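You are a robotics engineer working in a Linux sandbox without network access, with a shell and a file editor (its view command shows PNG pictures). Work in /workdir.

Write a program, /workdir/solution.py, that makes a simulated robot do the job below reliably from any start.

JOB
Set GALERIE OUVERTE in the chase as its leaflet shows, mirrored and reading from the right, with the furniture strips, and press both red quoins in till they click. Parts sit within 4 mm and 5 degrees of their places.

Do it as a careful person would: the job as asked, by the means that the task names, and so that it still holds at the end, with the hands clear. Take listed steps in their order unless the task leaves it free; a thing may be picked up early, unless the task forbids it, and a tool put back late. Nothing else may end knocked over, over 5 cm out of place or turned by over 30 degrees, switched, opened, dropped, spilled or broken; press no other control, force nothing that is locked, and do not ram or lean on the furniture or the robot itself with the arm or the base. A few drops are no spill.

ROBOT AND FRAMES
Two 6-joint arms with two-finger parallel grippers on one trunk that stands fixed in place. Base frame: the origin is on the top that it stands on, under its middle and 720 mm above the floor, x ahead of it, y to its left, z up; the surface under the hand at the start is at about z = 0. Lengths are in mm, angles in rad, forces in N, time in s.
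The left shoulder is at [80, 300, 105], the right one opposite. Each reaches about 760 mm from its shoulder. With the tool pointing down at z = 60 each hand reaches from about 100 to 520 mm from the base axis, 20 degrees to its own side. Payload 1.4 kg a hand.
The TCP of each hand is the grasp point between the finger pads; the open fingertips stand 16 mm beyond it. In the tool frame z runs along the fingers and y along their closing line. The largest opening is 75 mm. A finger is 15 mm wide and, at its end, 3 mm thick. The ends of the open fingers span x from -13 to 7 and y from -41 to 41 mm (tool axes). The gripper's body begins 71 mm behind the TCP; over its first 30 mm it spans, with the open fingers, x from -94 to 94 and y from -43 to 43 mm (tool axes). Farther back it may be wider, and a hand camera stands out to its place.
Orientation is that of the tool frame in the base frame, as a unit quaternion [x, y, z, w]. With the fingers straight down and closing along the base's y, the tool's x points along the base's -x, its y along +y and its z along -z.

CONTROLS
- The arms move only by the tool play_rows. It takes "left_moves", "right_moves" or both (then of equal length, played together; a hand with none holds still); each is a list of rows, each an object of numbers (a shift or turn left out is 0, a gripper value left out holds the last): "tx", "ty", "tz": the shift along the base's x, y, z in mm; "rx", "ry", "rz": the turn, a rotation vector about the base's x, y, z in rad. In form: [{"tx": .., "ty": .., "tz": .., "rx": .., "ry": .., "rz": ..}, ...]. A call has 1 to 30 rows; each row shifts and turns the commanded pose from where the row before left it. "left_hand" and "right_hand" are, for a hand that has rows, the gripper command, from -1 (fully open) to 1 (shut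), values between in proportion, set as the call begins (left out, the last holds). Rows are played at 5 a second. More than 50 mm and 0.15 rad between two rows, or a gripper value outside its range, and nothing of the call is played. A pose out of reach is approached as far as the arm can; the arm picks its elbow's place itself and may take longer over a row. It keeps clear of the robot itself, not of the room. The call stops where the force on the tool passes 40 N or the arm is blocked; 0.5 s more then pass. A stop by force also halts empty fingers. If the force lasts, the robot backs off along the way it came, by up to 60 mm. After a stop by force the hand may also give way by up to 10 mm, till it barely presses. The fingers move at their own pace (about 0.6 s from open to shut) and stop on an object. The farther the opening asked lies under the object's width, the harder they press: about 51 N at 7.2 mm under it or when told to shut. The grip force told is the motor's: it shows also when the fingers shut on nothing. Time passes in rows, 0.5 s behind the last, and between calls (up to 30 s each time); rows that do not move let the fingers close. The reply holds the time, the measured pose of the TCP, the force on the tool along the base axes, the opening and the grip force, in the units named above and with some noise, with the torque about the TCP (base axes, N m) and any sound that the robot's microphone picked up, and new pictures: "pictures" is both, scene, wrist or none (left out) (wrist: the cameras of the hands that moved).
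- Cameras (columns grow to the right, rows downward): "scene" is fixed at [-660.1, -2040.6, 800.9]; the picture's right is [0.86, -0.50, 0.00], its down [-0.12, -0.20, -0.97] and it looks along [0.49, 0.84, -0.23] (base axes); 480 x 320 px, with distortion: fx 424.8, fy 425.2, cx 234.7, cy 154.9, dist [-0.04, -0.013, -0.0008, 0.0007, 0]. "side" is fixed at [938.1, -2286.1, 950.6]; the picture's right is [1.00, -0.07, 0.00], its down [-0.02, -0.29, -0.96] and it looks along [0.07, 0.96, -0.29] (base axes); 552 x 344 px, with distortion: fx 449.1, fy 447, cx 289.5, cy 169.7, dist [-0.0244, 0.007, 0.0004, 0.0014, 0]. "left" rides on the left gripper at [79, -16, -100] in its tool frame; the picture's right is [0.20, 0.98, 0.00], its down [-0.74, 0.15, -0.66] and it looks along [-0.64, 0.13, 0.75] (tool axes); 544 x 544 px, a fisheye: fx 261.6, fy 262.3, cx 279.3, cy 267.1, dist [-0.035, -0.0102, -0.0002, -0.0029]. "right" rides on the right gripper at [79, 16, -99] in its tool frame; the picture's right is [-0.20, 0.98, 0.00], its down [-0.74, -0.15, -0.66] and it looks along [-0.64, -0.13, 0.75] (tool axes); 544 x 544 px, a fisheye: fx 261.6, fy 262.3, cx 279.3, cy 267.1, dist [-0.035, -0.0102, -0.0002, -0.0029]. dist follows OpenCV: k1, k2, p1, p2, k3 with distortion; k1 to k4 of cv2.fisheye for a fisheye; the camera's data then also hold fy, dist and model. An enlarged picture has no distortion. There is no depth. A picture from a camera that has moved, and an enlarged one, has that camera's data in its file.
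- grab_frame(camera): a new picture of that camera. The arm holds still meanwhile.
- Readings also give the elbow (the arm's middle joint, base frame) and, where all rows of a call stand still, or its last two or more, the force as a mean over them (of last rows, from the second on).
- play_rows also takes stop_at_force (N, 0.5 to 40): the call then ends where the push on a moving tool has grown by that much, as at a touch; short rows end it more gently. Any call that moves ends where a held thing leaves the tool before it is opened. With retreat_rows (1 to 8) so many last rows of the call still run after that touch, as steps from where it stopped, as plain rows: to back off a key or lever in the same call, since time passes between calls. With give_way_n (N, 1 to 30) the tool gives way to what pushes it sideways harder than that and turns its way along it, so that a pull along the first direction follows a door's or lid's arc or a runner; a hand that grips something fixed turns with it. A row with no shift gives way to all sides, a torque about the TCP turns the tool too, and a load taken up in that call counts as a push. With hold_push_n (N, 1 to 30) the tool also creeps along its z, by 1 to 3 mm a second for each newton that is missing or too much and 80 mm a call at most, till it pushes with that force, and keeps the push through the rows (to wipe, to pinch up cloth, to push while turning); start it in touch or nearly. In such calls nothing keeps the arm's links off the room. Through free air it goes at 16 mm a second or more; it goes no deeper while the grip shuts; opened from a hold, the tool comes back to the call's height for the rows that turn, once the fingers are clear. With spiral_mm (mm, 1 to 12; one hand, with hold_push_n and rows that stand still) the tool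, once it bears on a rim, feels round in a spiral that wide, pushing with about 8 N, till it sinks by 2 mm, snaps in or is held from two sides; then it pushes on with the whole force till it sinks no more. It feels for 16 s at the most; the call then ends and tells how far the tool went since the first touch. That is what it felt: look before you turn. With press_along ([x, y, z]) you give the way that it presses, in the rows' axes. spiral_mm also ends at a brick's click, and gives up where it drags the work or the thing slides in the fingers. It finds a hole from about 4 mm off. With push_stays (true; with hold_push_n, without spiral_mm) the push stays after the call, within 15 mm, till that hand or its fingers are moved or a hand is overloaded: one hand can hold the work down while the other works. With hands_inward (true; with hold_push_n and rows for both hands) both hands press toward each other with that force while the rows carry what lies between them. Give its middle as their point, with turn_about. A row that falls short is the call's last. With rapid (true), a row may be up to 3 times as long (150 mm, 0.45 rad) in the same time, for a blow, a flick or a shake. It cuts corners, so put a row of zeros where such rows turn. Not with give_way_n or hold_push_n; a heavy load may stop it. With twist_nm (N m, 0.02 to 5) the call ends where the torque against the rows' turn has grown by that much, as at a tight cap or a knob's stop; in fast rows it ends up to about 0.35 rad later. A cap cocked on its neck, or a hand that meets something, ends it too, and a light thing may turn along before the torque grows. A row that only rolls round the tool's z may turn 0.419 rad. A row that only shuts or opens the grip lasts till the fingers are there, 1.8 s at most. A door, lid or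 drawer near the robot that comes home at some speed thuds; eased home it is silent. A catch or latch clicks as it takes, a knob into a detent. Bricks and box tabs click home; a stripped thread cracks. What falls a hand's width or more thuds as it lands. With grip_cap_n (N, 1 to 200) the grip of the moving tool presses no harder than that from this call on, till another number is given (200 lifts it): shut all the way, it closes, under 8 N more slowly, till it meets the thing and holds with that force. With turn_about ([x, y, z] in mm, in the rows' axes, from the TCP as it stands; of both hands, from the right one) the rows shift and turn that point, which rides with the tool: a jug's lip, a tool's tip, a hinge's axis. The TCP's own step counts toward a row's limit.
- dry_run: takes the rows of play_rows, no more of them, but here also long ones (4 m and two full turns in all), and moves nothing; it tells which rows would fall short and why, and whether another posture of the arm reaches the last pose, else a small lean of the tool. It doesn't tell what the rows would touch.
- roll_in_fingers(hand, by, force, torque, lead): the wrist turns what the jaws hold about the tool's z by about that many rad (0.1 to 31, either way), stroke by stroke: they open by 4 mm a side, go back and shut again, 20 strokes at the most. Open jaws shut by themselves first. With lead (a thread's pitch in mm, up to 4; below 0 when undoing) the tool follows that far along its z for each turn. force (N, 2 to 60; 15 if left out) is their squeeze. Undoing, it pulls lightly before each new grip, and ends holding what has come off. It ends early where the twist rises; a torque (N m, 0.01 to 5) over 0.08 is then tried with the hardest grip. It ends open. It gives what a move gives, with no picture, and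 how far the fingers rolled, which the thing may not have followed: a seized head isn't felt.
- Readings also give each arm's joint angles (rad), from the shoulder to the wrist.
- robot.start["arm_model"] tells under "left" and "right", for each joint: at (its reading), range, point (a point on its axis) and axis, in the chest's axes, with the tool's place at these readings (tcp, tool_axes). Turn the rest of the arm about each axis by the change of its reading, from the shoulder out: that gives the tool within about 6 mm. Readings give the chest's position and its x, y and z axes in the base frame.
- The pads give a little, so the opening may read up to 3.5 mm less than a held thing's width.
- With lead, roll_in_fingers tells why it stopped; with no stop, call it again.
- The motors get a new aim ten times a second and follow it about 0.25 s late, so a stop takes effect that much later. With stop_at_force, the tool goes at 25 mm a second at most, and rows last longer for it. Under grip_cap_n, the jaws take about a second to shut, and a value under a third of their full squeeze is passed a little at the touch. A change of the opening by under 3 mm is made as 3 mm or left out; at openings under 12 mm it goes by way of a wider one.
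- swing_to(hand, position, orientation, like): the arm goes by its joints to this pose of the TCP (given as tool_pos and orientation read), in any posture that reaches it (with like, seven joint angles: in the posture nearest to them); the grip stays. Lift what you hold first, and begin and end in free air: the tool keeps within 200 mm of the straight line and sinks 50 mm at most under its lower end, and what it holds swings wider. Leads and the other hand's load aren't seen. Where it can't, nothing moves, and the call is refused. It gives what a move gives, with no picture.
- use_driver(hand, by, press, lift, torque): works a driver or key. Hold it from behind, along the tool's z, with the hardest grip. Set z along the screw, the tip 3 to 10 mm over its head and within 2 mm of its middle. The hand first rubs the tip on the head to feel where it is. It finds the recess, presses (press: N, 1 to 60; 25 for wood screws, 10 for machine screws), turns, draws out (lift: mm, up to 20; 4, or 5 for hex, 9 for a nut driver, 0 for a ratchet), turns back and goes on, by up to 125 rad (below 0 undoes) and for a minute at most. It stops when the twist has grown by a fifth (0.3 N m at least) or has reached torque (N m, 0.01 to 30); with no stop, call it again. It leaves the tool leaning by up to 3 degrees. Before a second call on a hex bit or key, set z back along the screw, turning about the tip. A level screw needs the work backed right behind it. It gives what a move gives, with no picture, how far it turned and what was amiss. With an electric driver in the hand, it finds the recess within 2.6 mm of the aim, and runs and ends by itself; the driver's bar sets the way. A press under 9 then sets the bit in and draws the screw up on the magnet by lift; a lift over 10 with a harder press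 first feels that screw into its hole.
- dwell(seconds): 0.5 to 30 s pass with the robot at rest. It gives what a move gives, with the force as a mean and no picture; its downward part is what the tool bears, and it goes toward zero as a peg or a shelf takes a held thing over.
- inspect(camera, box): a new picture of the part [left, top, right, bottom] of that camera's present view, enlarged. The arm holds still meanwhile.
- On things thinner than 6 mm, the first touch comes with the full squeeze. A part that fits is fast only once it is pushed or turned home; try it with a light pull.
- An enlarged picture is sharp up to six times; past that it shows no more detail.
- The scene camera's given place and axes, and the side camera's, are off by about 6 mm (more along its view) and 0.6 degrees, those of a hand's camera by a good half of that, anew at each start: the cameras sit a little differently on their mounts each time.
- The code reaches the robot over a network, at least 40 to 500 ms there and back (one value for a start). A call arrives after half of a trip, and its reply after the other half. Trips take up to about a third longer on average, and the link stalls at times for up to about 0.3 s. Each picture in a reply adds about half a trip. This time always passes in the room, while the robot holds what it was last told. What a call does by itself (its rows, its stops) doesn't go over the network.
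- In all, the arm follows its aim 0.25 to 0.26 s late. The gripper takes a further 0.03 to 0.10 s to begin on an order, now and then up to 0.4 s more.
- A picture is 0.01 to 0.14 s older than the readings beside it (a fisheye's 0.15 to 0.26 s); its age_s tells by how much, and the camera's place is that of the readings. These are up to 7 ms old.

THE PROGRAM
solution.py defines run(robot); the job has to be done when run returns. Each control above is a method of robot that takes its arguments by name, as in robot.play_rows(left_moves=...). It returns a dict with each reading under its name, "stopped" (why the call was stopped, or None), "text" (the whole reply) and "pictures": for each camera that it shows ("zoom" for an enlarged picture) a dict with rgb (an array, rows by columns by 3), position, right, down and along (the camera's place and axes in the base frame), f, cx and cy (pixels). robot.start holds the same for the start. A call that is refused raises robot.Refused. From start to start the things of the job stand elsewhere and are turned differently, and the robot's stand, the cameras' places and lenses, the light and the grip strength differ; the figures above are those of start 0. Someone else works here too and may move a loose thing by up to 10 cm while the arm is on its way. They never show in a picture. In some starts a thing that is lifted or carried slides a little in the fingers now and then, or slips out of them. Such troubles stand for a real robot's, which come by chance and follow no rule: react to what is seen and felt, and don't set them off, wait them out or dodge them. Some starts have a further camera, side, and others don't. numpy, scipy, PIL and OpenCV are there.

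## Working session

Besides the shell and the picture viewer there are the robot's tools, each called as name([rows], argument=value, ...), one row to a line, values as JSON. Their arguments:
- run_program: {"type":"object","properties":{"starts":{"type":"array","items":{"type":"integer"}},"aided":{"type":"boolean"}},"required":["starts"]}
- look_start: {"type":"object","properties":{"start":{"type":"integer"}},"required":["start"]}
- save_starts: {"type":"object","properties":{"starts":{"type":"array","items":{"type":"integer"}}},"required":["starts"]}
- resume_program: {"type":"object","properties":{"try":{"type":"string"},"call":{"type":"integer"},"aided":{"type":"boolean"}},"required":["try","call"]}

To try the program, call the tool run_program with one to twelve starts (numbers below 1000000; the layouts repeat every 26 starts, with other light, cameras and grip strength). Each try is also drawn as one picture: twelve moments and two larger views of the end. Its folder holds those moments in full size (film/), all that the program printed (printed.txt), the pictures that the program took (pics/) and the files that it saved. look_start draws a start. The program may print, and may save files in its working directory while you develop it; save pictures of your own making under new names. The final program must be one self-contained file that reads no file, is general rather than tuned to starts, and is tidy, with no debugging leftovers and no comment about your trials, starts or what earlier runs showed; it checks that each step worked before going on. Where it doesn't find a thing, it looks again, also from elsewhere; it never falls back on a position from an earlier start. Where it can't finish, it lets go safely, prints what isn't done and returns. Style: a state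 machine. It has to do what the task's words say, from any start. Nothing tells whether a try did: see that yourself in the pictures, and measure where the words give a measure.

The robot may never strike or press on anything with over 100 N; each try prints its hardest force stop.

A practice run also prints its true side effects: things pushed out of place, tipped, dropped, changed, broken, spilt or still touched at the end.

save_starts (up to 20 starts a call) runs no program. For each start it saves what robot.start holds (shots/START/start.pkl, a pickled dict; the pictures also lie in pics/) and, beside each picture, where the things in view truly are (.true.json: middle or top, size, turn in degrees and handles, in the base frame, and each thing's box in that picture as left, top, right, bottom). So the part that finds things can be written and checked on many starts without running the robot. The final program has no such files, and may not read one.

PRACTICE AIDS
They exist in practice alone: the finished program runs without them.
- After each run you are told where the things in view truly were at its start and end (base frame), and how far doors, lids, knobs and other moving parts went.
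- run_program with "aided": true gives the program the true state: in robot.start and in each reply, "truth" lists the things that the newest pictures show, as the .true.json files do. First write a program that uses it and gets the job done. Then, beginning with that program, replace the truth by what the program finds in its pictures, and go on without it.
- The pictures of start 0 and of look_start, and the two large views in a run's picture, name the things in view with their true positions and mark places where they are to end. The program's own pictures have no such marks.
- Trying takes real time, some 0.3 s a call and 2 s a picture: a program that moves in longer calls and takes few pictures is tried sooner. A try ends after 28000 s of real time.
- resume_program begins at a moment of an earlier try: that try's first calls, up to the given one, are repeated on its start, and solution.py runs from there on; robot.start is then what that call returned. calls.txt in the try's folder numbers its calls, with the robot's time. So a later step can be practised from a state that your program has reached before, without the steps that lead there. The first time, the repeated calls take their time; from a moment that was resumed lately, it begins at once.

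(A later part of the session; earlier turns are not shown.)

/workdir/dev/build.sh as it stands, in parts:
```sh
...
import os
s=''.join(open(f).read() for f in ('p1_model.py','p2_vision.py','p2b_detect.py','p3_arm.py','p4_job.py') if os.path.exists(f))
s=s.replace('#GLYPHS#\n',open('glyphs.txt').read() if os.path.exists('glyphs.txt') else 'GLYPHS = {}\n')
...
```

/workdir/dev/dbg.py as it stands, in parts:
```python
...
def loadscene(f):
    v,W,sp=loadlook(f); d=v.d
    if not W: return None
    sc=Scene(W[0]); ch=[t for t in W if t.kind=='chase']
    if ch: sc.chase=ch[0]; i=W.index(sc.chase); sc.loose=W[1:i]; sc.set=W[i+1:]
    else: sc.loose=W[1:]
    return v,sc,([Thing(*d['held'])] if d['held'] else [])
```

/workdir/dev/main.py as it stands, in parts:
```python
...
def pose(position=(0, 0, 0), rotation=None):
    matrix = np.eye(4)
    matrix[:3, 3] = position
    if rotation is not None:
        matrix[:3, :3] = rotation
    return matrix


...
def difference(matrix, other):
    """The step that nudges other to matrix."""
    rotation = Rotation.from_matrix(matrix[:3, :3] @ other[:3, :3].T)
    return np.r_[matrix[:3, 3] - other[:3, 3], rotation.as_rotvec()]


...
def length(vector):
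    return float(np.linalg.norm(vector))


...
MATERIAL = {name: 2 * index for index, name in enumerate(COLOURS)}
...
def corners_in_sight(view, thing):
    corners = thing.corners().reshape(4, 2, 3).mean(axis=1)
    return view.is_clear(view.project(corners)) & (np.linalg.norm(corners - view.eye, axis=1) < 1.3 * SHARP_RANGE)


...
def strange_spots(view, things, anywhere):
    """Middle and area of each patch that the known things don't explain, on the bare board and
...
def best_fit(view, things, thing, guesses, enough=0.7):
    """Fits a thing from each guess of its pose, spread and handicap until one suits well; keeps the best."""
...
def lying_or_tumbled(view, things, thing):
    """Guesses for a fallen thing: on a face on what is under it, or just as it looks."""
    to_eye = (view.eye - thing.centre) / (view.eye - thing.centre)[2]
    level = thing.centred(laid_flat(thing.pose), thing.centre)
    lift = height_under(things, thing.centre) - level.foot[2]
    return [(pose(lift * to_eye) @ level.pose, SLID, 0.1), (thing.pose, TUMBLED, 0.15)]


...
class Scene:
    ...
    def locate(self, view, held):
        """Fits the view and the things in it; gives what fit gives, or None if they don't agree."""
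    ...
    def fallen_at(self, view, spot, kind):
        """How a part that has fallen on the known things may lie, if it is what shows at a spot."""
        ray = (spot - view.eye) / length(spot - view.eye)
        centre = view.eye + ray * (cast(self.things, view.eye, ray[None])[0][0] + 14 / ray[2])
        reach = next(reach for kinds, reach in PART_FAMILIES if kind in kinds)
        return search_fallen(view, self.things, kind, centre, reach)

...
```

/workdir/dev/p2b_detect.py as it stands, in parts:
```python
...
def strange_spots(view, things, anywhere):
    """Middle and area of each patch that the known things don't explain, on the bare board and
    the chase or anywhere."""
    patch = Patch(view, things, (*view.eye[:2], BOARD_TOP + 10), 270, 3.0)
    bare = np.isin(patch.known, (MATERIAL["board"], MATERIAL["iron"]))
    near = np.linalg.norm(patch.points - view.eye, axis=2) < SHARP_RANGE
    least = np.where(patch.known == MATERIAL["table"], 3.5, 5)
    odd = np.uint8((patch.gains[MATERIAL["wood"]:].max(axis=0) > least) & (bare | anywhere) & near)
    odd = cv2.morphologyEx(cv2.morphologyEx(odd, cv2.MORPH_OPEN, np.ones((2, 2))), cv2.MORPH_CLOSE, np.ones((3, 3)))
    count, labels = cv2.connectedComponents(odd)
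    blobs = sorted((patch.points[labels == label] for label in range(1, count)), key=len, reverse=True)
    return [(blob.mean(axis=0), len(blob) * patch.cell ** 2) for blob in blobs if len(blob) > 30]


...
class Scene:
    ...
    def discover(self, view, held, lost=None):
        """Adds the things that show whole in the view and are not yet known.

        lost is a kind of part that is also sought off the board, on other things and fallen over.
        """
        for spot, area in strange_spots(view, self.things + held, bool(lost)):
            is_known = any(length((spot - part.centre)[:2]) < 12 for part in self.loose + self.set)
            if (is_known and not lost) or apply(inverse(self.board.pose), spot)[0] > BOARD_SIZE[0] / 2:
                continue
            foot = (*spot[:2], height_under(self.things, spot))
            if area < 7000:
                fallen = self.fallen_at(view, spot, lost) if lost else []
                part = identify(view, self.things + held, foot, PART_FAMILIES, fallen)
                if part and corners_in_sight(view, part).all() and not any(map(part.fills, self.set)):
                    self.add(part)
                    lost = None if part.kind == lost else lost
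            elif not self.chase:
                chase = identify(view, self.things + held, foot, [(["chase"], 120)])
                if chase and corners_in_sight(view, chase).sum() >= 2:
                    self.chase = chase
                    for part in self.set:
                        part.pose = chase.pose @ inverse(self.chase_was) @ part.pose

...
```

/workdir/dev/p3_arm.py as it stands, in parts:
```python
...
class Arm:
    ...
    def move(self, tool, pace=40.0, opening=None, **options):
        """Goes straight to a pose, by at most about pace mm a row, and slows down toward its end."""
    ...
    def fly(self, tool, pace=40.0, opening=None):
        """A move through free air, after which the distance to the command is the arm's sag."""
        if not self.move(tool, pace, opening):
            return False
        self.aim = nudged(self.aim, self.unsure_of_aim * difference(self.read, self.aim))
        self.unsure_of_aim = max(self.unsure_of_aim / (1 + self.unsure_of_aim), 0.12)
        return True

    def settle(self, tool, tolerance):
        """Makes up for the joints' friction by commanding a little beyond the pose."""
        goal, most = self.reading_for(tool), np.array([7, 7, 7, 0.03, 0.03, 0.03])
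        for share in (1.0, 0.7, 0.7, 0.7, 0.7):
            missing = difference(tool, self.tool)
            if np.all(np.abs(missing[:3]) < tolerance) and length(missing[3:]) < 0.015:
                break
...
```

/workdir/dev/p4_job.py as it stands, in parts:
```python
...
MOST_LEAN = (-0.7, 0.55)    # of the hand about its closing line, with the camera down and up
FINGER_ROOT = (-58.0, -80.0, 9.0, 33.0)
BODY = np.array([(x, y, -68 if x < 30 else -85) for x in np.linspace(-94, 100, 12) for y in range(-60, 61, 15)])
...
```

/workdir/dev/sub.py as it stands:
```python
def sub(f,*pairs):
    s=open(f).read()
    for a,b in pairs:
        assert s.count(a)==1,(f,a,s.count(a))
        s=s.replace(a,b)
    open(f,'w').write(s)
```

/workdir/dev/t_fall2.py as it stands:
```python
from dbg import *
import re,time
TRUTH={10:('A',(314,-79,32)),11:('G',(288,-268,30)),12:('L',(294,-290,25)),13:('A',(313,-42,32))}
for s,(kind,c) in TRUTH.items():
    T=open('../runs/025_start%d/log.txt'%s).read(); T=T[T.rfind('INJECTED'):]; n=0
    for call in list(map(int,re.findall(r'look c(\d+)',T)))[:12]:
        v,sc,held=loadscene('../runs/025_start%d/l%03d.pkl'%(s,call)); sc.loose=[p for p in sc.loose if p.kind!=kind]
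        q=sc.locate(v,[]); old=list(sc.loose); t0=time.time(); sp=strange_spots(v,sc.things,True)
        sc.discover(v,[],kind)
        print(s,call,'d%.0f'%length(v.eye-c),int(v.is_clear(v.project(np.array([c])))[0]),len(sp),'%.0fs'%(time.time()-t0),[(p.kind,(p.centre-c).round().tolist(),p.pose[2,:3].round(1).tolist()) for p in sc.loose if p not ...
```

```bash
cd /workdir/dev && cat > t_fall3.py <<'EOF'
from dbg import *
def probe(run,call,kind,c):
    v,sc,held=loadscene('../runs/%s/l%03d.pkl'%(run,call)); sc.loose=[p for p in sc.loose if length(p.centre-c)>15 or p.kind!=kind]; sc.locate(v,[]); W=sc.things
    sp=[s for s in strange_spots(v,W,True) if length((s[0]-c)[:2])<45]
    print(run,call,[((s-c).round().tolist(),a) for s,a in sp])
    for s,a in sp[:1]:
        out=[]
        for g,t in sc.fallen_at(v,s,kind):
            f=best_fit(v,W,t,lying_or_tumbled(v,W,t)); out.append((g*f.share,g,f,t))
        out.sort(key=lambda o:-o[0])
        for m,g,f,t in out[:3]: print('      %.0f %.0f'%(m,g),np.array(f),(t.centre-c).round(),'up',t.pose[2,:3].round(1),'z',t.pose[:3,2].round(1),corners_in_sight(v,t).all())
for k in (101,103,121,139): probe('027_start11',k,'G',np.array((257,-383,27.)))
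for k in (293,295,312): probe('027_start13',k,'R',np.array((418,-211,35.)))
EOF
python3 t_fall3.py
```

```text
027_start11 101 []
027_start11 103 [([3.0, 12.0, -5.0], 441.0)]
      755 1481 [49.52  0.51  0.45] [-7.  6.  6.] up [ 1. -0. -0.] z [-0.1 -1.  -0. ] True
      754 1539 [49.52  0.49  0.45] [-7.  6.  6.] up [-1.  0. -0.] z [-0.1 -1.  -0. ] True
      191 1826 [45.74  0.1   0.07] [-2.  7.  0.] up [ 0. -1.  0.] z [ 0.3 -1.   0. ] True
027_start11 121 []
027_start11 139 [([5.0, 9.0, -5.0], 1125.0), ([-6.0, -19.0, -5.0], 414.0)]
      14560 15128 [51.29  0.96  0.94] [-0.  0.  0.] up [0. 1. 0.] z [-0.1 -1.   0. ] True
      14219 15102 [50.04  0.94  0.93] [-0.  0.  0.] up [-0. -1.  0.] z [-0.1 -1.   0. ] True
      12171 14137 [49.14  0.86  0.84] [-0. -2. -2.] up [-0.   0.2 -1. ] z [ 0.1  0.2 -1. ] True
027_start13 293 [([-0.0, -2.0, -13.0], 1323.0)]
      4760 11916 [44.02  0.4   0.34] [ 5. -4. -7.] up [ 0.8  0.  -0.6] z [ 0.8 -0.  -0.6] True
      4752 11896 [44.02  0.4   0.34] [ 5. -4. -7.] up [-0.8 -0.  -0.6] z [ 0.8 -0.  -0.6] True
      3607 11360 [41.37  0.32  0.23] [  4.  -2. -10.] up [-0.7  0.6 -0.4] z [ 0.3  0.9 -0.4] True
027_start13 295 [([0.0, -3.0, -13.0], 1746.0)]
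      7823 12201 [47.2   0.64  0.53] [  4. -10.  -9.] up [-0.6 -0.6 -0.6] z [ 0.4 -0.7 -0.6] True
      7508 12225 [47.84  0.61  0.48] [  3. -10.  -8.] up [ 0.6  0.6 -0.5] z [ 0.3 -0.8 -0.5] True
      6784 12669 [49.33  0.54  0.42] [ 3. -8. -9.] up [ 0.7 -0.3 -0.6] z [ 0.7  0.4 -0.6] True
027_start13 312 [([5.0, -4.0, -13.0], 1071.0)]
      5172 11218 [47.37  0.46  0.44] [ 4. -5. -6.] up [ 0.8  0.1 -0.6] z [ 0.8 -0.  -0.6] True
      5160 11195 [47.37  0.46  0.44] [ 4. -5. -6.] up [-0.8 -0.1 -0.6] z [ 0.8 -0.  -0.6] True
      3618 10939 [37.47  0.33  0.19] [ 1. -6. -8.] up [-0.5 -0.2 -0.9] z [ 0.5 -0.1 -0.9] True
```

```bash
cd /workdir/dev && python3 - <<'EOF'
from sub import sub
sub('p4_job.py',('FINGER_ROOT = (-58.0, -80.0, 9.0, 33.0)','FINGER_ROOT = (-50.0, -94.0, 9.0, 33.0)'))
sub('p3_arm.py',
('''        """A move through free air, after which the distance to the command is the arm's sag."""
        if not self.move(tool, pace, opening):
            return False
''','''        """A move through free air, after which the distance to the command is the arm's sag.

        Where a joint comes to its end on the way, the move goes on from as far as the arm has got.
        """
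        for _ in range(30):
            before = self.read
            if self.move(tool, pace, opening):
                break
            if self.reply["stopped"] or length(difference(self.read, before) * (1, 1, 1, 100, 100, 100)) < 4:
                return False
        else:
            return False
'''))
sub('p2b_detect.py',
('''    least = np.where(patch.known == MATERIAL["table"], 3.5, 5)
    odd = np.uint8((patch.gains[MATERIAL["wood"]:].max(axis=0) > least) & (bare | anywhere) & near)
''','''    least_gain, least_cells = (3, 18) if anywhere else (5, 30)
    odd = np.uint8((patch.gains[MATERIAL["wood"]:].max(axis=0) > least_gain) & (bare | anywhere) & near)
'''),
('if len(blob) > 30]','if len(blob) > least_cells]'),
('PART_FAMILIES, fallen)','PART_FAMILIES, fallen, 0.8 if lost else 1.5)'))
EOF
./build.sh; python3 t_fall3.py | head -12; timeout 500 python3 t_fall2.py | awk '{print $1,$2,$5,$6,$7,$8,$9,$10,$11,$12,$13}' | cut -c1-80 | paste - - | column -t -s$'\t'
```

```text
027_start11 101 [([-14.0, 6.0, -5.0], 279.0)]
      1798 1910 [23.86  0.94  0.93] [-7.  1.  0.] up [-1.  0. -0.] z [-0.1 -1.  -0. ] True
      1758 1993 [33.87  0.88  0.74] [-7.  1.  0.] up [ 1. -0. -0.] z [-0.1 -1.  -0. ] True
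      1755 1806 [39.44  0.97  0.94] [ 0. -0.  0.] up [ 0. -1. -0.] z [-0.1 -1.  -0. ] True
027_start11 103 [([3.0, 13.0, -5.0], 603.0)]
      738 1446 [49.52  0.51  0.45] [-7.  6.  6.] up [ 1. -0. -0.] z [-0.1 -1.  -0. ] True
      180 1865 [49.66  0.1   0.07] [-2.  7.  0.] up [-0.  1.  0.] z [ 0.3 -1.   0. ] True
      80 1821 [45.76  0.04  0.01] [-3.  7.  0.] up [ 0. -1.  0.] z [ 0.3 -1.   0. ] True
027_start11 121 []
027_start11 139 [([2.0, 2.0, -5.0], 1665.0)]
      14532 15099 [51.29  0.96  0.94] [-0.  0.  0.] up [0. 1. 0.] z [-0.1 -1.   0. ] True
      14192 15073 [50.04  0.94  0.93] [-0.  0.  0.] up [-0. -1.  0.] z [-0.1 -1.   0. ] Truebash: column: command not found
```

```bash
cd /workdir/dev && python3 - <<'EOF'
from sub import sub
sub('p2b_detect.py',
('''    least_gain, least_cells = (3, 18) if anywhere else (5, 30)
    odd = np.uint8((patch.gains[MATERIAL["wood"]:].max(axis=0) > least_gain) & (bare | anywhere) & near)
''','''    odd = np.uint8((patch.gains[MATERIAL["wood"]:].max(axis=0) > (4 if anywhere else 5)) & (bare | anywhere) & near)
'''),
('if len(blob) > least_cells]','if len(blob) > 30]'),
('PART_FAMILIES, fallen, 0.8 if lost else 1.5)','PART_FAMILIES, fallen, 2.0 if lost else 1.5)'))
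EOF
./build.sh; python3 t_plan.py 1 5; timeout 300 python3 t_plan2.py 2 30 | grep -v " set "; cp main.py main_v6.py; mkdir -p v6; cp p[1-4]*.py v6/; cp stub.py ../solution.py
```

```text
1 [296.0, -156.0, 20.0] INSPECT 2.8s [l 327,15,89] short G [l 326,40,45] A L E R [r 259,-385,0] I E long  O [l 326,40,45] U [l 251,38,-45] V [l 301,39,45] E [l 251,38,45] R T [l 301,39,45] E [l 377,16,45] long  quoin quoin
5 [292.0, -121.0, 20.0] INSPECT 2.6s [l 320,50,89] short G [l 319,75,45] A L E R I E long  O [l 319,75,45] U [l 244,73,-45] V [l 294,74,45] E [l 244,73,45] R T [l 294,74,45] E [l 370,52,45] long  quoin quoin
```

run_program(starts=[20,22,23,24,25,200,201,202,203,204,205,206])

```text
start 20: the program ran to its end; ended at 910 s after 612 calls; force stops 0; side effects: none; picture: runs/028_start20/film.png
truly, at the start (base frame, mm): iron chase middle [287.0, -115.0, 20.0], turned -91.0 degrees; letter g block middle [223.0, -343.0, 24.0], turned -94.0 degrees; letter a block middle [314.0, 250.0, 24.0], turned -91.0 degrees; letter l block middle [303.0, -345.0, 24.0], turned -88.0 degrees; letter e block middle [383.0, -346.0, 24.0], turned -92.0 degrees; letter r block middle [234.0, 252.0, 24.0], turned -89.0 degrees; letter i block middle [221.0, -403.0, 24.0], turned -93.0 degrees; letter e block middle [396.0, 313.0, 24.0], turned -90.0 degrees; long furniture strip middle [426.0, 93.0, 20.0], turned -91.0 degrees; letter o block middle [304.0, -285.0, 24.0], turned -93.0 degrees; letter u block middle [394.0, 248.0, 24.0], turned -90.0 degrees; letter v block middle [236.0, 317.0, 24.0], turned -94.0 degrees; letter e block middle [316.0, 315.0, 24.0], turned -91.0 degrees; letter r block middle [384.0, -286.0, 24.0], turned -88.0 degrees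; letter t block middle [224.0, -283.0, 24.0], turned -92.0 degrees; letter e block middle [301.0, -405.0, 24.0], turned -89.0 degrees
truly, at the end (base frame, mm): iron chase middle [288.0, -115.0, 20.0], turned -91.0 degrees; letter g block middle [334.0, -185.0, 27.0], turned -91.0 degrees; letter a block middle [335.0, -153.0, 27.0], turned -91.0 degrees; letter l block middle [335.0, -124.0, 27.0], turned -91.0 degrees; letter e block middle [336.0, -99.0, 27.0], turned -91.0 degrees; letter r block middle [277.0, -77.0, 27.0], turned -91.0 degrees; letter i block middle [337.0, -49.0, 27.0], turned -91.0 degrees; letter e block middle [278.0, -26.0, 27.0], turned -91.0 degrees; long furniture strip middle [247.0, -106.0, 23.0], turned -91.0 degrees; letter o block middle [275.0, -186.0, 27.0], turned -91.0 degrees; letter u block middle [275.0, -159.0, 27.0], turned -91.0 degrees; letter v block middle [276.0, -131.0, 27.0], turned -91.0 degrees; letter e block middle [277.0, -104.0, 27.0], turned -91.0 degrees; letter r block middle [336.0, -73.0, 27.0], turned -91.0 degrees; letter t block middle [278.0, -50.0, 27.0], turned -91.0 degrees; letter e block middle [337.0, -28.0, 27.0], turned -91.0 degrees
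all done t 910

start 22: the program ran to its end; ended at 997 s after 669 calls; force stops 0; side effects: none; picture: runs/028_start22/film.png
truly, at the start (base frame, mm): iron chase middle [273.0, -146.0, 20.0], turned -91.0 degrees; letter g block middle [207.0, -374.0, 24.0], turned -94.0 degrees; letter a block middle [302.0, 219.0, 24.0], turned -91.0 degrees; letter l block middle [287.0, -376.0, 24.0], turned -88.0 degrees; letter e block middle [367.0, -378.0, 24.0], turned -92.0 degrees; letter r block middle [222.0, 221.0, 24.0], turned -89.0 degrees; letter i block middle [206.0, -434.0, 24.0], turned -93.0 degrees; letter e block middle [384.0, 282.0, 24.0], turned -90.0 degrees; long furniture strip middle [413.0, 61.0, 20.0], turned -91.0 degrees; letter o block middle [289.0, -316.0, 24.0], turned -93.0 degrees; letter u block middle [382.0, 217.0, 24.0], turned -90.0 degrees; letter v block middle [224.0, 286.0, 24.0], turned -94.0 degrees; letter e block middle [304.0, 284.0, 24.0], turned -91.0 degrees; letter r block middle [369.0, -318.0, 24.0], turned -88.0 degrees; letter t block middle [209.0, -314.0, 24.0], turned -92.0 degrees; letter e block middle [286.0, -436.0, 24.0], turned -89.0 degrees
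truly, at the end (base frame, mm): iron chase middle [274.0, -146.0, 20.0], turned -91.0 degrees; letter g block middle [320.0, -217.0, 27.0], turned -91.0 degrees; letter a block middle [321.0, -185.0, 27.0], turned -91.0 degrees; letter l block middle [322.0, -156.0, 27.0], turned -91.0 degrees; letter e block middle [322.0, -131.0, 27.0], turned -91.0 degrees; letter r block middle [264.0, -108.0, 27.0], turned -91.0 degrees; letter i block middle [324.0, -80.0, 27.0], turned -91.0 degrees; letter e block middle [265.0, -58.0, 27.0], turned -91.0 degrees; long furniture strip middle [233.0, -136.0, 23.0], turned -91.0 degrees; letter o block middle [261.0, -217.0, 27.0], turned -91.0 degrees; letter u block middle [262.0, -190.0, 27.0], turned -91.0 degrees; letter v block middle [262.0, -162.0, 27.0], turned -91.0 degrees; letter e block middle [263.0, -135.0, 27.0], turned -91.0 degrees; letter r block middle [323.0, -104.0, 27.0], turned -91.0 degrees; letter t block middle [264.0, -82.0, 27.0], turned -91.0 degrees; letter e block middle [324.0, -59.0, 27.0], turned -91.0 degrees
all done t 997

start 23: the program ran to its end; ended at 1152 s after 631 calls; force stops 0; side effects: none; picture: runs/028_start23/film.png
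truly, at the start (base frame, mm): iron chase middle [278.0, -140.0, 20.0], turned -90.0 degrees; letter g block middle [217.0, -370.0, 24.0], turned -93.0 degrees; letter a block middle [298.0, 225.0, 24.0], turned -90.0 degrees; letter l block middle [297.0, -370.0, 24.0], turned -87.0 degrees; letter e block middle [377.0, -370.0, 24.0], turned -91.0 degrees; letter r block middle [218.0, 225.0, 24.0], turned -88.0 degrees; letter i block middle [217.0, -430.0, 24.0], turned -92.0 degrees; letter e block middle [379.0, 290.0, 24.0], turned -89.0 degrees; long furniture strip middle [413.0, 70.0, 20.0], turned -90.0 degrees; letter o block middle [297.0, -310.0, 24.0], turned -92.0 degrees; letter u block middle [378.0, 225.0, 24.0], turned -89.0 degrees; letter v block middle [219.0, 290.0, 24.0], turned -93.0 degrees; letter e block middle [299.0, 290.0, 24.0], turned -90.0 degrees; letter r block middle [377.0, -310.0, 24.0], turned -87.0 degrees; letter t block middle [217.0, -310.0, 24.0], turned -91.0 degrees; letter e block middle [297.0, -430.0, 24.0], turned -88.0 degrees
truly, at the end (base frame, mm): iron chase middle [278.0, -140.0, 20.0], turned -90.0 degrees; letter g block middle [326.0, -210.0, 27.0], turned -90.0 degrees; letter a block middle [326.0, -178.0, 27.0], turned -90.0 degrees; letter l block middle [326.0, -149.0, 27.0], turned -90.0 degrees; letter e block middle [326.0, -124.0, 27.0], turned -90.0 degrees; letter r block middle [267.0, -102.0, 27.0], turned -90.0 degrees; letter i block middle [326.0, -73.0, 27.0], turned -90.0 degrees; letter e block middle [267.0, -52.0, 27.0], turned -90.0 degrees; long furniture strip middle [237.0, -132.0, 23.0], turned -90.0 degrees; letter o block middle [267.0, -211.0, 27.0], turned -90.0 degrees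; letter u block middle [267.0, -184.0, 27.0], turned -90.0 degrees; letter v block middle [267.0, -156.0, 27.0], turned -90.0 degrees; letter e block middle [267.0, -129.0, 27.0], turned -90.0 degrees; letter r block middle [326.0, -97.0, 27.0], turned -90.0 degrees; letter t block middle [267.0, -76.0, 27.0], turned -90.0 degrees; letter e block middle [326.0, -53.0, 27.0], turned -90.0 degrees
all done t 1152

start 24: the program ran to its end; ended at 938 s after 647 calls; force stops 0; side effects: none; picture: runs/028_start24/film.png
truly, at the start (base frame, mm): iron chase middle [274.0, -115.0, 20.0], turned -91.0 degrees; letter g block middle [209.0, -343.0, 24.0], turned -94.0 degrees; letter a block middle [301.0, 250.0, 24.0], turned -91.0 degrees; letter l block middle [289.0, -345.0, 24.0], turned -88.0 degrees; letter e block middle [369.0, -347.0, 24.0], turned -92.0 degrees; letter r block middle [221.0, 252.0, 24.0], turned -89.0 degrees; letter i block middle [208.0, -403.0, 24.0], turned -93.0 degrees; letter e block middle [383.0, 313.0, 24.0], turned -90.0 degrees; long furniture strip middle [413.0, 93.0, 20.0], turned -91.0 degrees; letter o block middle [290.0, -285.0, 24.0], turned -93.0 degrees; letter u block middle [381.0, 248.0, 24.0], turned -90.0 degrees; letter v block middle [223.0, 317.0, 24.0], turned -94.0 degrees; letter e block middle [303.0, 315.0, 24.0], turned -91.0 degrees; letter r block middle [370.0, -287.0, 24.0], turned -88.0 degrees; letter t block middle [210.0, -283.0, 24.0], turned -92.0 degrees; letter e block middle [288.0, -405.0, 24.0], turned -89.0 degrees
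truly, at the end (base frame, mm): iron chase middle [274.0, -115.0, 20.0], turned -91.0 degrees; letter g block middle [321.0, -185.0, 27.0], turned -91.0 degrees; letter a block middle [322.0, -153.0, 27.0], turned -91.0 degrees; letter l block middle [322.0, -124.0, 27.0], turned -91.0 degrees; letter e block middle [323.0, -99.0, 27.0], turned -91.0 degrees; letter r block middle [264.0, -77.0, 27.0], turned -91.0 degrees; letter i block middle [324.0, -49.0, 27.0], turned -91.0 degrees; letter e block middle [265.0, -26.0, 27.0], turned -91.0 degrees; long furniture strip middle [234.0, -105.0, 23.0], turned -91.0 degrees; letter o block middle [262.0, -186.0, 27.0], turned -91.0 degrees; letter u block middle [262.0, -159.0, 27.0], turned -91.0 degrees; letter v block middle [263.0, -131.0, 27.0], turned -91.0 degrees; letter e block middle [263.0, -104.0, 27.0], turned -91.0 degrees; letter r block middle [323.0, -73.0, 27.0], turned -91.0 degrees; letter t block middle [264.0, -50.0, 27.0], turned -91.0 degrees; letter e block middle [324.0, -28.0, 27.0], turned -91.0 degrees
all done t 938

start 25: the program ran to its end; ended at 1052 s after 618 calls; force stops 0; side effects: none; picture: runs/028_start25/film.png
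truly, at the start (base frame, mm): iron chase middle [282.0, -117.0, 20.0], turned -92.0 degrees; letter g block middle [212.0, -344.0, 24.0], turned -95.0 degrees; letter a block middle [317.0, 247.0, 24.0], turned -92.0 degrees; letter l block middle [292.0, -347.0, 24.0], turned -89.0 degrees; letter e block middle [372.0, -351.0, 24.0], turned -93.0 degrees; letter r block middle [237.0, 250.0, 24.0], turned -90.0 degrees; letter i block middle [210.0, -404.0, 24.0], turned -94.0 degrees; letter e block middle [399.0, 309.0, 24.0], turned -91.0 degrees; long furniture strip middle [425.0, 88.0, 20.0], turned -92.0 degrees; letter o block middle [295.0, -287.0, 24.0], turned -94.0 degrees; letter u block middle [397.0, 244.0, 24.0], turned -91.0 degrees; letter v block middle [239.0, 315.0, 24.0], turned -95.0 degrees; letter e block middle [319.0, 312.0, 24.0], turned -92.0 degrees; letter r block middle [375.0, -291.0, 24.0], turned -89.0 degrees; letter t block middle [215.0, -284.0, 24.0], turned -93.0 degrees; letter e block middle [290.0, -407.0, 24.0], turned -90.0 degrees
truly, at the end (base frame, mm): iron chase middle [282.0, -117.0, 20.0], turned -92.0 degrees; letter g block middle [327.0, -188.0, 27.0], turned -92.0 degrees; letter a block middle [328.0, -156.0, 27.0], turned -92.0 degrees; letter l block middle [330.0, -127.0, 27.0], turned -92.0 degrees; letter e block middle [331.0, -103.0, 27.0], turned -92.0 degrees; letter r block middle [272.0, -79.0, 27.0], turned -92.0 degrees; letter i block middle [333.0, -52.0, 27.0], turned -92.0 degrees; letter e block middle [274.0, -29.0, 27.0], turned -92.0 degrees; long furniture strip middle [241.0, -106.0, 23.0], turned -92.0 degrees; letter o block middle [268.0, -188.0, 27.0], turned -92.0 degrees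; letter u block middle [269.0, -161.0, 27.0], turned -92.0 degrees; letter v block middle [270.0, -133.0, 27.0], turned -92.0 degrees; letter e block middle [271.0, -106.0, 27.0], turned -92.0 degrees; letter r block middle [332.0, -76.0, 27.0], turned -92.0 degrees; letter t block middle [273.0, -53.0, 27.0], turned -92.0 degrees; letter e block middle [333.0, -30.0, 27.0], turned -92.0 degrees
all done t 1052

start 200: the program ran to its end; ended at 1008 s after 646 calls; force stops 0; side effects: none; picture: runs/028_start200/film.png
truly, at the start (base frame, mm): iron chase middle [286.0, -113.0, 20.0], turned -88.0 degrees; letter g block middle [235.0, -346.0, 24.0], turned -91.0 degrees; letter a block middle [293.0, 252.0, 24.0], turned -88.0 degrees; letter l block middle [315.0, -343.0, 24.0], turned -85.0 degrees; letter e block middle [395.0, -340.0, 24.0], turned -89.0 degrees; letter r block middle [213.0, 249.0, 24.0], turned -86.0 degrees; letter i block middle [237.0, -406.0, 24.0], turned -90.0 degrees; letter e block middle [370.0, 320.0, 24.0], turned -87.0 degrees; long furniture strip middle [413.0, 101.0, 20.0], turned -88.0 degrees; letter o block middle [313.0, -283.0, 24.0], turned -90.0 degrees; letter u block middle [373.0, 255.0, 24.0], turned -87.0 degrees; letter v block middle [210.0, 314.0, 24.0], turned -91.0 degrees; letter e block middle [290.0, 317.0, 24.0], turned -88.0 degrees; letter r block middle [393.0, -280.0, 24.0], turned -85.0 degrees; letter t block middle [233.0, -286.0, 24.0], turned -89.0 degrees; letter e block middle [317.0, -403.0, 24.0], turned -86.0 degrees
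truly, at the end (base frame, mm): iron chase middle [287.0, -114.0, 20.0], turned -88.0 degrees; letter g block middle [338.0, -182.0, 27.0], turned -88.0 degrees; letter a block middle [336.0, -150.0, 27.0], turned -88.0 degrees; letter l block middle [335.0, -121.0, 27.0], turned -88.0 degrees; letter e block middle [334.0, -96.0, 27.0], turned -88.0 degrees; letter r block middle [274.0, -77.0, 27.0], turned -88.0 degrees; letter i block middle [332.0, -46.0, 27.0], turned -88.0 degrees; letter e block middle [272.0, -27.0, 27.0], turned -88.0 degrees; long furniture strip middle [245.0, -107.0, 23.0], turned -88.0 degrees; letter o block middle [278.0, -186.0, 27.0], turned -88.0 degrees; letter u block middle [277.0, -159.0, 27.0], turned -88.0 degrees; letter v block middle [276.0, -131.0, 27.0], turned -88.0 degrees; letter e block middle [275.0, -104.0, 27.0], turned -88.0 degrees; letter r block middle [333.0, -69.0, 27.0], turned -88.0 degrees; letter t block middle [273.0, -51.0, 27.0], turned -88.0 degrees; letter e block middle [331.0, -24.0, 27.0], turned -88.0 degrees
all done t 1008

start 201: the program ran to its end; ended at 1152 s after 720 calls; force stops 1, the hardest at 40 N; side effects: none; picture: runs/028_start201/film.png
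truly, at the start (base frame, mm): iron chase middle [282.0, -143.0, 20.0], turned -91.0 degrees; letter g block middle [217.0, -372.0, 24.0], turned -94.0 degrees; letter a block middle [309.0, 222.0, 24.0], turned -91.0 degrees; letter l block middle [297.0, -373.0, 24.0], turned -88.0 degrees; letter e block middle [377.0, -375.0, 24.0], turned -92.0 degrees; letter r block middle [229.0, 223.0, 24.0], turned -89.0 degrees; letter i block middle [216.0, -432.0, 24.0], turned -93.0 degrees; letter e block middle [390.0, 285.0, 24.0], turned -90.0 degrees; long furniture strip middle [421.0, 64.0, 20.0], turned -91.0 degrees; letter o block middle [299.0, -313.0, 24.0], turned -93.0 degrees; letter u block middle [389.0, 220.0, 24.0], turned -90.0 degrees; letter v block middle [230.0, 288.0, 24.0], turned -94.0 degrees; letter e block middle [310.0, 287.0, 24.0], turned -91.0 degrees; letter r block middle [379.0, -315.0, 24.0], turned -88.0 degrees; letter t block middle [219.0, -312.0, 24.0], turned -92.0 degrees; letter e block middle [296.0, -433.0, 24.0], turned -89.0 degrees
truly, at the end (base frame, mm): iron chase middle [286.0, -143.0, 20.0], turned -91.0 degrees; letter g block middle [333.0, -213.0, 27.0], turned -91.0 degrees; letter a block middle [333.0, -181.0, 27.0], turned -91.0 degrees; letter l block middle [334.0, -152.0, 27.0], turned -91.0 degrees; letter e block middle [334.0, -127.0, 27.0], turned -91.0 degrees; letter r block middle [275.0, -106.0, 27.0], turned -91.0 degrees; letter i block middle [334.0, -77.0, 27.0], turned -91.0 degrees; letter e block middle [275.0, -55.0, 27.0], turned -91.0 degrees; long furniture strip middle [245.0, -135.0, 23.0], turned -91.0 degrees; letter o block middle [274.0, -215.0, 27.0], turned -91.0 degrees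; letter u block middle [274.0, -188.0, 27.0], turned -91.0 degrees; letter v block middle [274.0, -159.0, 27.0], turned -91.0 degrees; letter e block middle [275.0, -132.0, 27.0], turned -91.0 degrees; letter r block middle [334.0, -101.0, 27.0], turned -91.0 degrees; letter t block middle [275.0, -79.0, 27.0], turned -91.0 degrees; letter e block middle [334.0, -56.0, 27.0], turned -91.0 degrees
all done t 1152

start 202: the program ran to its end; ended at 917 s after 612 calls; force stops 0; side effects: none; picture: runs/028_start202/film.png
truly, at the start (base frame, mm): iron chase middle [287.0, -115.0, 20.0], turned -91.0 degrees; letter g block middle [223.0, -343.0, 24.0], turned -94.0 degrees; letter a block middle [314.0, 250.0, 24.0], turned -91.0 degrees; letter l block middle [303.0, -345.0, 24.0], turned -88.0 degrees; letter e block middle [383.0, -346.0, 24.0], turned -92.0 degrees; letter r block middle [234.0, 252.0, 24.0], turned -89.0 degrees; letter i block middle [221.0, -403.0, 24.0], turned -93.0 degrees; letter e block middle [396.0, 313.0, 24.0], turned -90.0 degrees; long furniture strip middle [426.0, 93.0, 20.0], turned -91.0 degrees; letter o block middle [304.0, -285.0, 24.0], turned -93.0 degrees; letter u block middle [394.0, 248.0, 24.0], turned -90.0 degrees; letter v block middle [236.0, 317.0, 24.0], turned -94.0 degrees; letter e block middle [316.0, 315.0, 24.0], turned -91.0 degrees; letter r block middle [384.0, -286.0, 24.0], turned -88.0 degrees; letter t block middle [224.0, -283.0, 24.0], turned -92.0 degrees; letter e block middle [301.0, -405.0, 24.0], turned -89.0 degrees
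truly, at the end (base frame, mm): iron chase middle [288.0, -115.0, 20.0], turned -91.0 degrees; letter g block middle [335.0, -186.0, 27.0], turned -91.0 degrees; letter a block middle [335.0, -154.0, 27.0], turned -91.0 degrees; letter l block middle [336.0, -124.0, 27.0], turned -91.0 degrees; letter e block middle [337.0, -100.0, 27.0], turned -91.0 degrees; letter r block middle [278.0, -77.0, 27.0], turned -91.0 degrees; letter i block middle [338.0, -49.0, 27.0], turned -91.0 degrees; letter e block middle [279.0, -27.0, 27.0], turned -91.0 degrees; long furniture strip middle [248.0, -106.0, 23.0], turned 89.0 degrees; letter o block middle [276.0, -186.0, 27.0], turned -91.0 degrees; letter u block middle [276.0, -159.0, 27.0], turned -91.0 degrees; letter v block middle [277.0, -131.0, 27.0], turned -91.0 degrees; letter e block middle [277.0, -104.0, 27.0], turned -91.0 degrees; letter r block middle [337.0, -73.0, 27.0], turned -91.0 degrees; letter t block middle [278.0, -50.0, 27.0], turned -91.0 degrees; letter e block middle [338.0, -28.0, 27.0], turned -91.0 degrees
all done t 917

start 203: the program ran to its end; ended at 972 s after 637 calls; force stops 0; side effects: none; picture: runs/028_start203/film.png
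truly, at the start (base frame, mm): iron chase middle [282.0, -156.0, 20.0], turned -90.0 degrees; letter g block middle [221.0, -385.0, 24.0], turned -93.0 degrees; letter a block middle [305.0, 209.0, 24.0], turned -90.0 degrees; letter l block middle [301.0, -386.0, 24.0], turned -87.0 degrees; letter e block middle [381.0, -386.0, 24.0], turned -91.0 degrees; letter r block middle [225.0, 210.0, 24.0], turned -88.0 degrees; letter i block middle [221.0, -445.0, 24.0], turned -92.0 degrees; letter e block middle [385.0, 274.0, 24.0], turned -89.0 degrees; long furniture strip middle [419.0, 53.0, 20.0], turned -90.0 degrees; letter o block middle [301.0, -326.0, 24.0], turned -92.0 degrees; letter u block middle [385.0, 209.0, 24.0], turned -89.0 degrees; letter v block middle [225.0, 275.0, 24.0], turned -93.0 degrees; letter e block middle [305.0, 274.0, 24.0], turned -90.0 degrees; letter r block middle [381.0, -326.0, 24.0], turned -87.0 degrees; letter t block middle [221.0, -325.0, 24.0], turned -91.0 degrees; letter e block middle [301.0, -446.0, 24.0], turned -88.0 degrees
truly, at the end (base frame, mm): iron chase middle [283.0, -156.0, 20.0], turned -90.0 degrees; letter g block middle [330.0, -226.0, 27.0], turned -90.0 degrees; letter a block middle [330.0, -194.0, 27.0], turned -90.0 degrees; letter l block middle [331.0, -165.0, 27.0], turned -90.0 degrees; letter e block middle [331.0, -140.0, 27.0], turned -90.0 degrees; letter r block middle [272.0, -118.0, 27.0], turned -90.0 degrees; letter i block middle [331.0, -89.0, 27.0], turned -90.0 degrees; letter e block middle [272.0, -68.0, 27.0], turned -90.0 degrees; long furniture strip middle [242.0, -148.0, 23.0], turned -90.0 degrees; letter o block middle [271.0, -227.0, 27.0], turned -90.0 degrees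; letter u block middle [271.0, -200.0, 27.0], turned -90.0 degrees; letter v block middle [271.0, -172.0, 27.0], turned -90.0 degrees; letter e block middle [271.0, -145.0, 27.0], turned -90.0 degrees; letter r block middle [331.0, -113.0, 27.0], turned -90.0 degrees; letter t block middle [272.0, -92.0, 27.0], turned -90.0 degrees; letter e block middle [331.0, -68.0, 27.0], turned -90.0 degrees
all done t 972

start 204: the program ran to its end; ended at 935 s after 642 calls; force stops 0; side effects: quoin is still touched; picture: runs/028_start204/film.png
truly, at the start (base frame, mm): iron chase middle [273.0, -146.0, 20.0], turned -91.0 degrees; letter g block middle [207.0, -374.0, 24.0], turned -94.0 degrees; letter a block middle [302.0, 219.0, 24.0], turned -91.0 degrees; letter l block middle [287.0, -376.0, 24.0], turned -88.0 degrees; letter e block middle [367.0, -378.0, 24.0], turned -92.0 degrees; letter r block middle [222.0, 221.0, 24.0], turned -89.0 degrees; letter i block middle [206.0, -434.0, 24.0], turned -93.0 degrees; letter e block middle [384.0, 282.0, 24.0], turned -90.0 degrees; long furniture strip middle [413.0, 61.0, 20.0], turned -91.0 degrees; letter o block middle [289.0, -316.0, 24.0], turned -93.0 degrees; letter u block middle [382.0, 217.0, 24.0], turned -90.0 degrees; letter v block middle [224.0, 286.0, 24.0], turned -94.0 degrees; letter e block middle [304.0, 284.0, 24.0], turned -91.0 degrees; letter r block middle [369.0, -318.0, 24.0], turned -88.0 degrees; letter t block middle [209.0, -314.0, 24.0], turned -92.0 degrees; letter e block middle [286.0, -436.0, 24.0], turned -89.0 degrees
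truly, at the end (base frame, mm): iron chase middle [274.0, -146.0, 20.0], turned -91.0 degrees; letter g block middle [320.0, -217.0, 27.0], turned -91.0 degrees; letter a block middle [320.0, -185.0, 27.0], turned -91.0 degrees; letter l block middle [321.0, -155.0, 27.0], turned -91.0 degrees; letter e block middle [322.0, -131.0, 27.0], turned -91.0 degrees; letter r block middle [263.0, -108.0, 27.0], turned -91.0 degrees; letter i block middle [323.0, -80.0, 27.0], turned -91.0 degrees; letter e block middle [265.0, -57.0, 27.0], turned -91.0 degrees; long furniture strip middle [229.0, -136.0, 25.0], turned -91.0 degrees; letter o block middle [260.0, -217.0, 27.0], turned -91.0 degrees; letter u block middle [261.0, -190.0, 27.0], turned -91.0 degrees; letter v block middle [262.0, -162.0, 27.0], turned -91.0 degrees; letter e block middle [263.0, -135.0, 27.0], turned -91.0 degrees; letter r block middle [323.0, -103.0, 27.0], turned -91.0 degrees; letter t block middle [264.0, -81.0, 27.0], turned -91.0 degrees; letter e block middle [324.0, -59.0, 27.0], turned -91.0 degrees
['part 18 (quoin) is not set', 'part 19 (quoin) is not set'] t 935

start 205: the program ran to its end; ended at 967 s after 628 calls; force stops 0; side effects: none; picture: runs/028_start205/film.png
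truly, at the start (base frame, mm): iron chase middle [278.0, -140.0, 20.0], turned -90.0 degrees; letter g block middle [217.0, -370.0, 24.0], turned -93.0 degrees; letter a block middle [298.0, 225.0, 24.0], turned -90.0 degrees; letter l block middle [297.0, -370.0, 24.0], turned -87.0 degrees; letter e block middle [377.0, -370.0, 24.0], turned -91.0 degrees; letter r block middle [218.0, 225.0, 24.0], turned -88.0 degrees; letter i block middle [217.0, -430.0, 24.0], turned -92.0 degrees; letter e block middle [379.0, 290.0, 24.0], turned -89.0 degrees; long furniture strip middle [413.0, 70.0, 20.0], turned -90.0 degrees; letter o block middle [297.0, -310.0, 24.0], turned -92.0 degrees; letter u block middle [378.0, 225.0, 24.0], turned -89.0 degrees; letter v block middle [219.0, 290.0, 24.0], turned -93.0 degrees; letter e block middle [299.0, 290.0, 24.0], turned -90.0 degrees; letter r block middle [377.0, -310.0, 24.0], turned -87.0 degrees; letter t block middle [217.0, -310.0, 24.0], turned -91.0 degrees; letter e block middle [297.0, -430.0, 24.0], turned -88.0 degrees
truly, at the end (base frame, mm): iron chase middle [278.0, -140.0, 20.0], turned -90.0 degrees; letter g block middle [326.0, -210.0, 27.0], turned -90.0 degrees; letter a block middle [326.0, -178.0, 27.0], turned -90.0 degrees; letter l block middle [326.0, -149.0, 27.0], turned -90.0 degrees; letter e block middle [326.0, -123.0, 27.0], turned -90.0 degrees; letter r block middle [267.0, -103.0, 27.0], turned -90.0 degrees; letter i block middle [326.0, -73.0, 27.0], turned -90.0 degrees; letter e block middle [267.0, -53.0, 27.0], turned -90.0 degrees; long furniture strip middle [237.0, -132.0, 23.0], turned -90.0 degrees; letter o block middle [267.0, -212.0, 27.0], turned -90.0 degrees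; letter u block middle [267.0, -185.0, 27.0], turned -90.0 degrees; letter v block middle [267.0, -156.0, 27.0], turned -90.0 degrees; letter e block middle [267.0, -129.0, 27.0], turned -90.0 degrees; letter r block middle [326.0, -97.0, 27.0], turned -90.0 degrees; letter t block middle [267.0, -76.0, 27.0], turned -90.0 degrees; letter e block middle [326.0, -52.0, 27.0], turned -90.0 degrees
all done t 966

start 206: the program ran to its end; ended at 953 s after 644 calls; force stops 0; side effects: none; picture: runs/028_start206/film.png
truly, at the start (base frame, mm): iron chase middle [274.0, -115.0, 20.0], turned -91.0 degrees; letter g block middle [209.0, -343.0, 24.0], turned -94.0 degrees; letter a block middle [301.0, 250.0, 24.0], turned -91.0 degrees; letter l block middle [289.0, -345.0, 24.0], turned -88.0 degrees; letter e block middle [369.0, -347.0, 24.0], turned -92.0 degrees; letter r block middle [221.0, 252.0, 24.0], turned -89.0 degrees; letter i block middle [208.0, -403.0, 24.0], turned -93.0 degrees; letter e block middle [383.0, 313.0, 24.0], turned -90.0 degrees; long furniture strip middle [413.0, 93.0, 20.0], turned -91.0 degrees; letter o block middle [290.0, -285.0, 24.0], turned -93.0 degrees; letter u block middle [381.0, 248.0, 24.0], turned -90.0 degrees; letter v block middle [223.0, 317.0, 24.0], turned -94.0 degrees; letter e block middle [303.0, 315.0, 24.0], turned -91.0 degrees; letter r block middle [370.0, -287.0, 24.0], turned -88.0 degrees; letter t block middle [210.0, -283.0, 24.0], turned -92.0 degrees; letter e block middle [288.0, -405.0, 24.0], turned -89.0 degrees
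truly, at the end (base frame, mm): iron chase middle [275.0, -115.0, 20.0], turned -91.0 degrees; letter g block middle [321.0, -185.0, 27.0], turned -91.0 degrees; letter a block middle [322.0, -153.0, 27.0], turned -91.0 degrees; letter l block middle [322.0, -124.0, 27.0], turned -91.0 degrees; letter e block middle [323.0, -99.0, 27.0], turned -91.0 degrees; letter r block middle [264.0, -77.0, 27.0], turned -91.0 degrees; letter i block middle [324.0, -48.0, 27.0], turned -91.0 degrees; letter e block middle [265.0, -27.0, 27.0], turned -91.0 degrees; long furniture strip middle [234.0, -106.0, 23.0], turned -91.0 degrees; letter o block middle [262.0, -186.0, 27.0], turned -91.0 degrees; letter u block middle [263.0, -159.0, 27.0], turned -91.0 degrees; letter v block middle [263.0, -131.0, 27.0], turned -91.0 degrees; letter e block middle [264.0, -104.0, 27.0], turned -91.0 degrees; letter r block middle [323.0, -72.0, 27.0], turned -91.0 degrees; letter t block middle [265.0, -51.0, 27.0], turned -91.0 degrees; letter e block middle [324.0, -27.0, 27.0], turned -91.0 degrees
all done t 953
```

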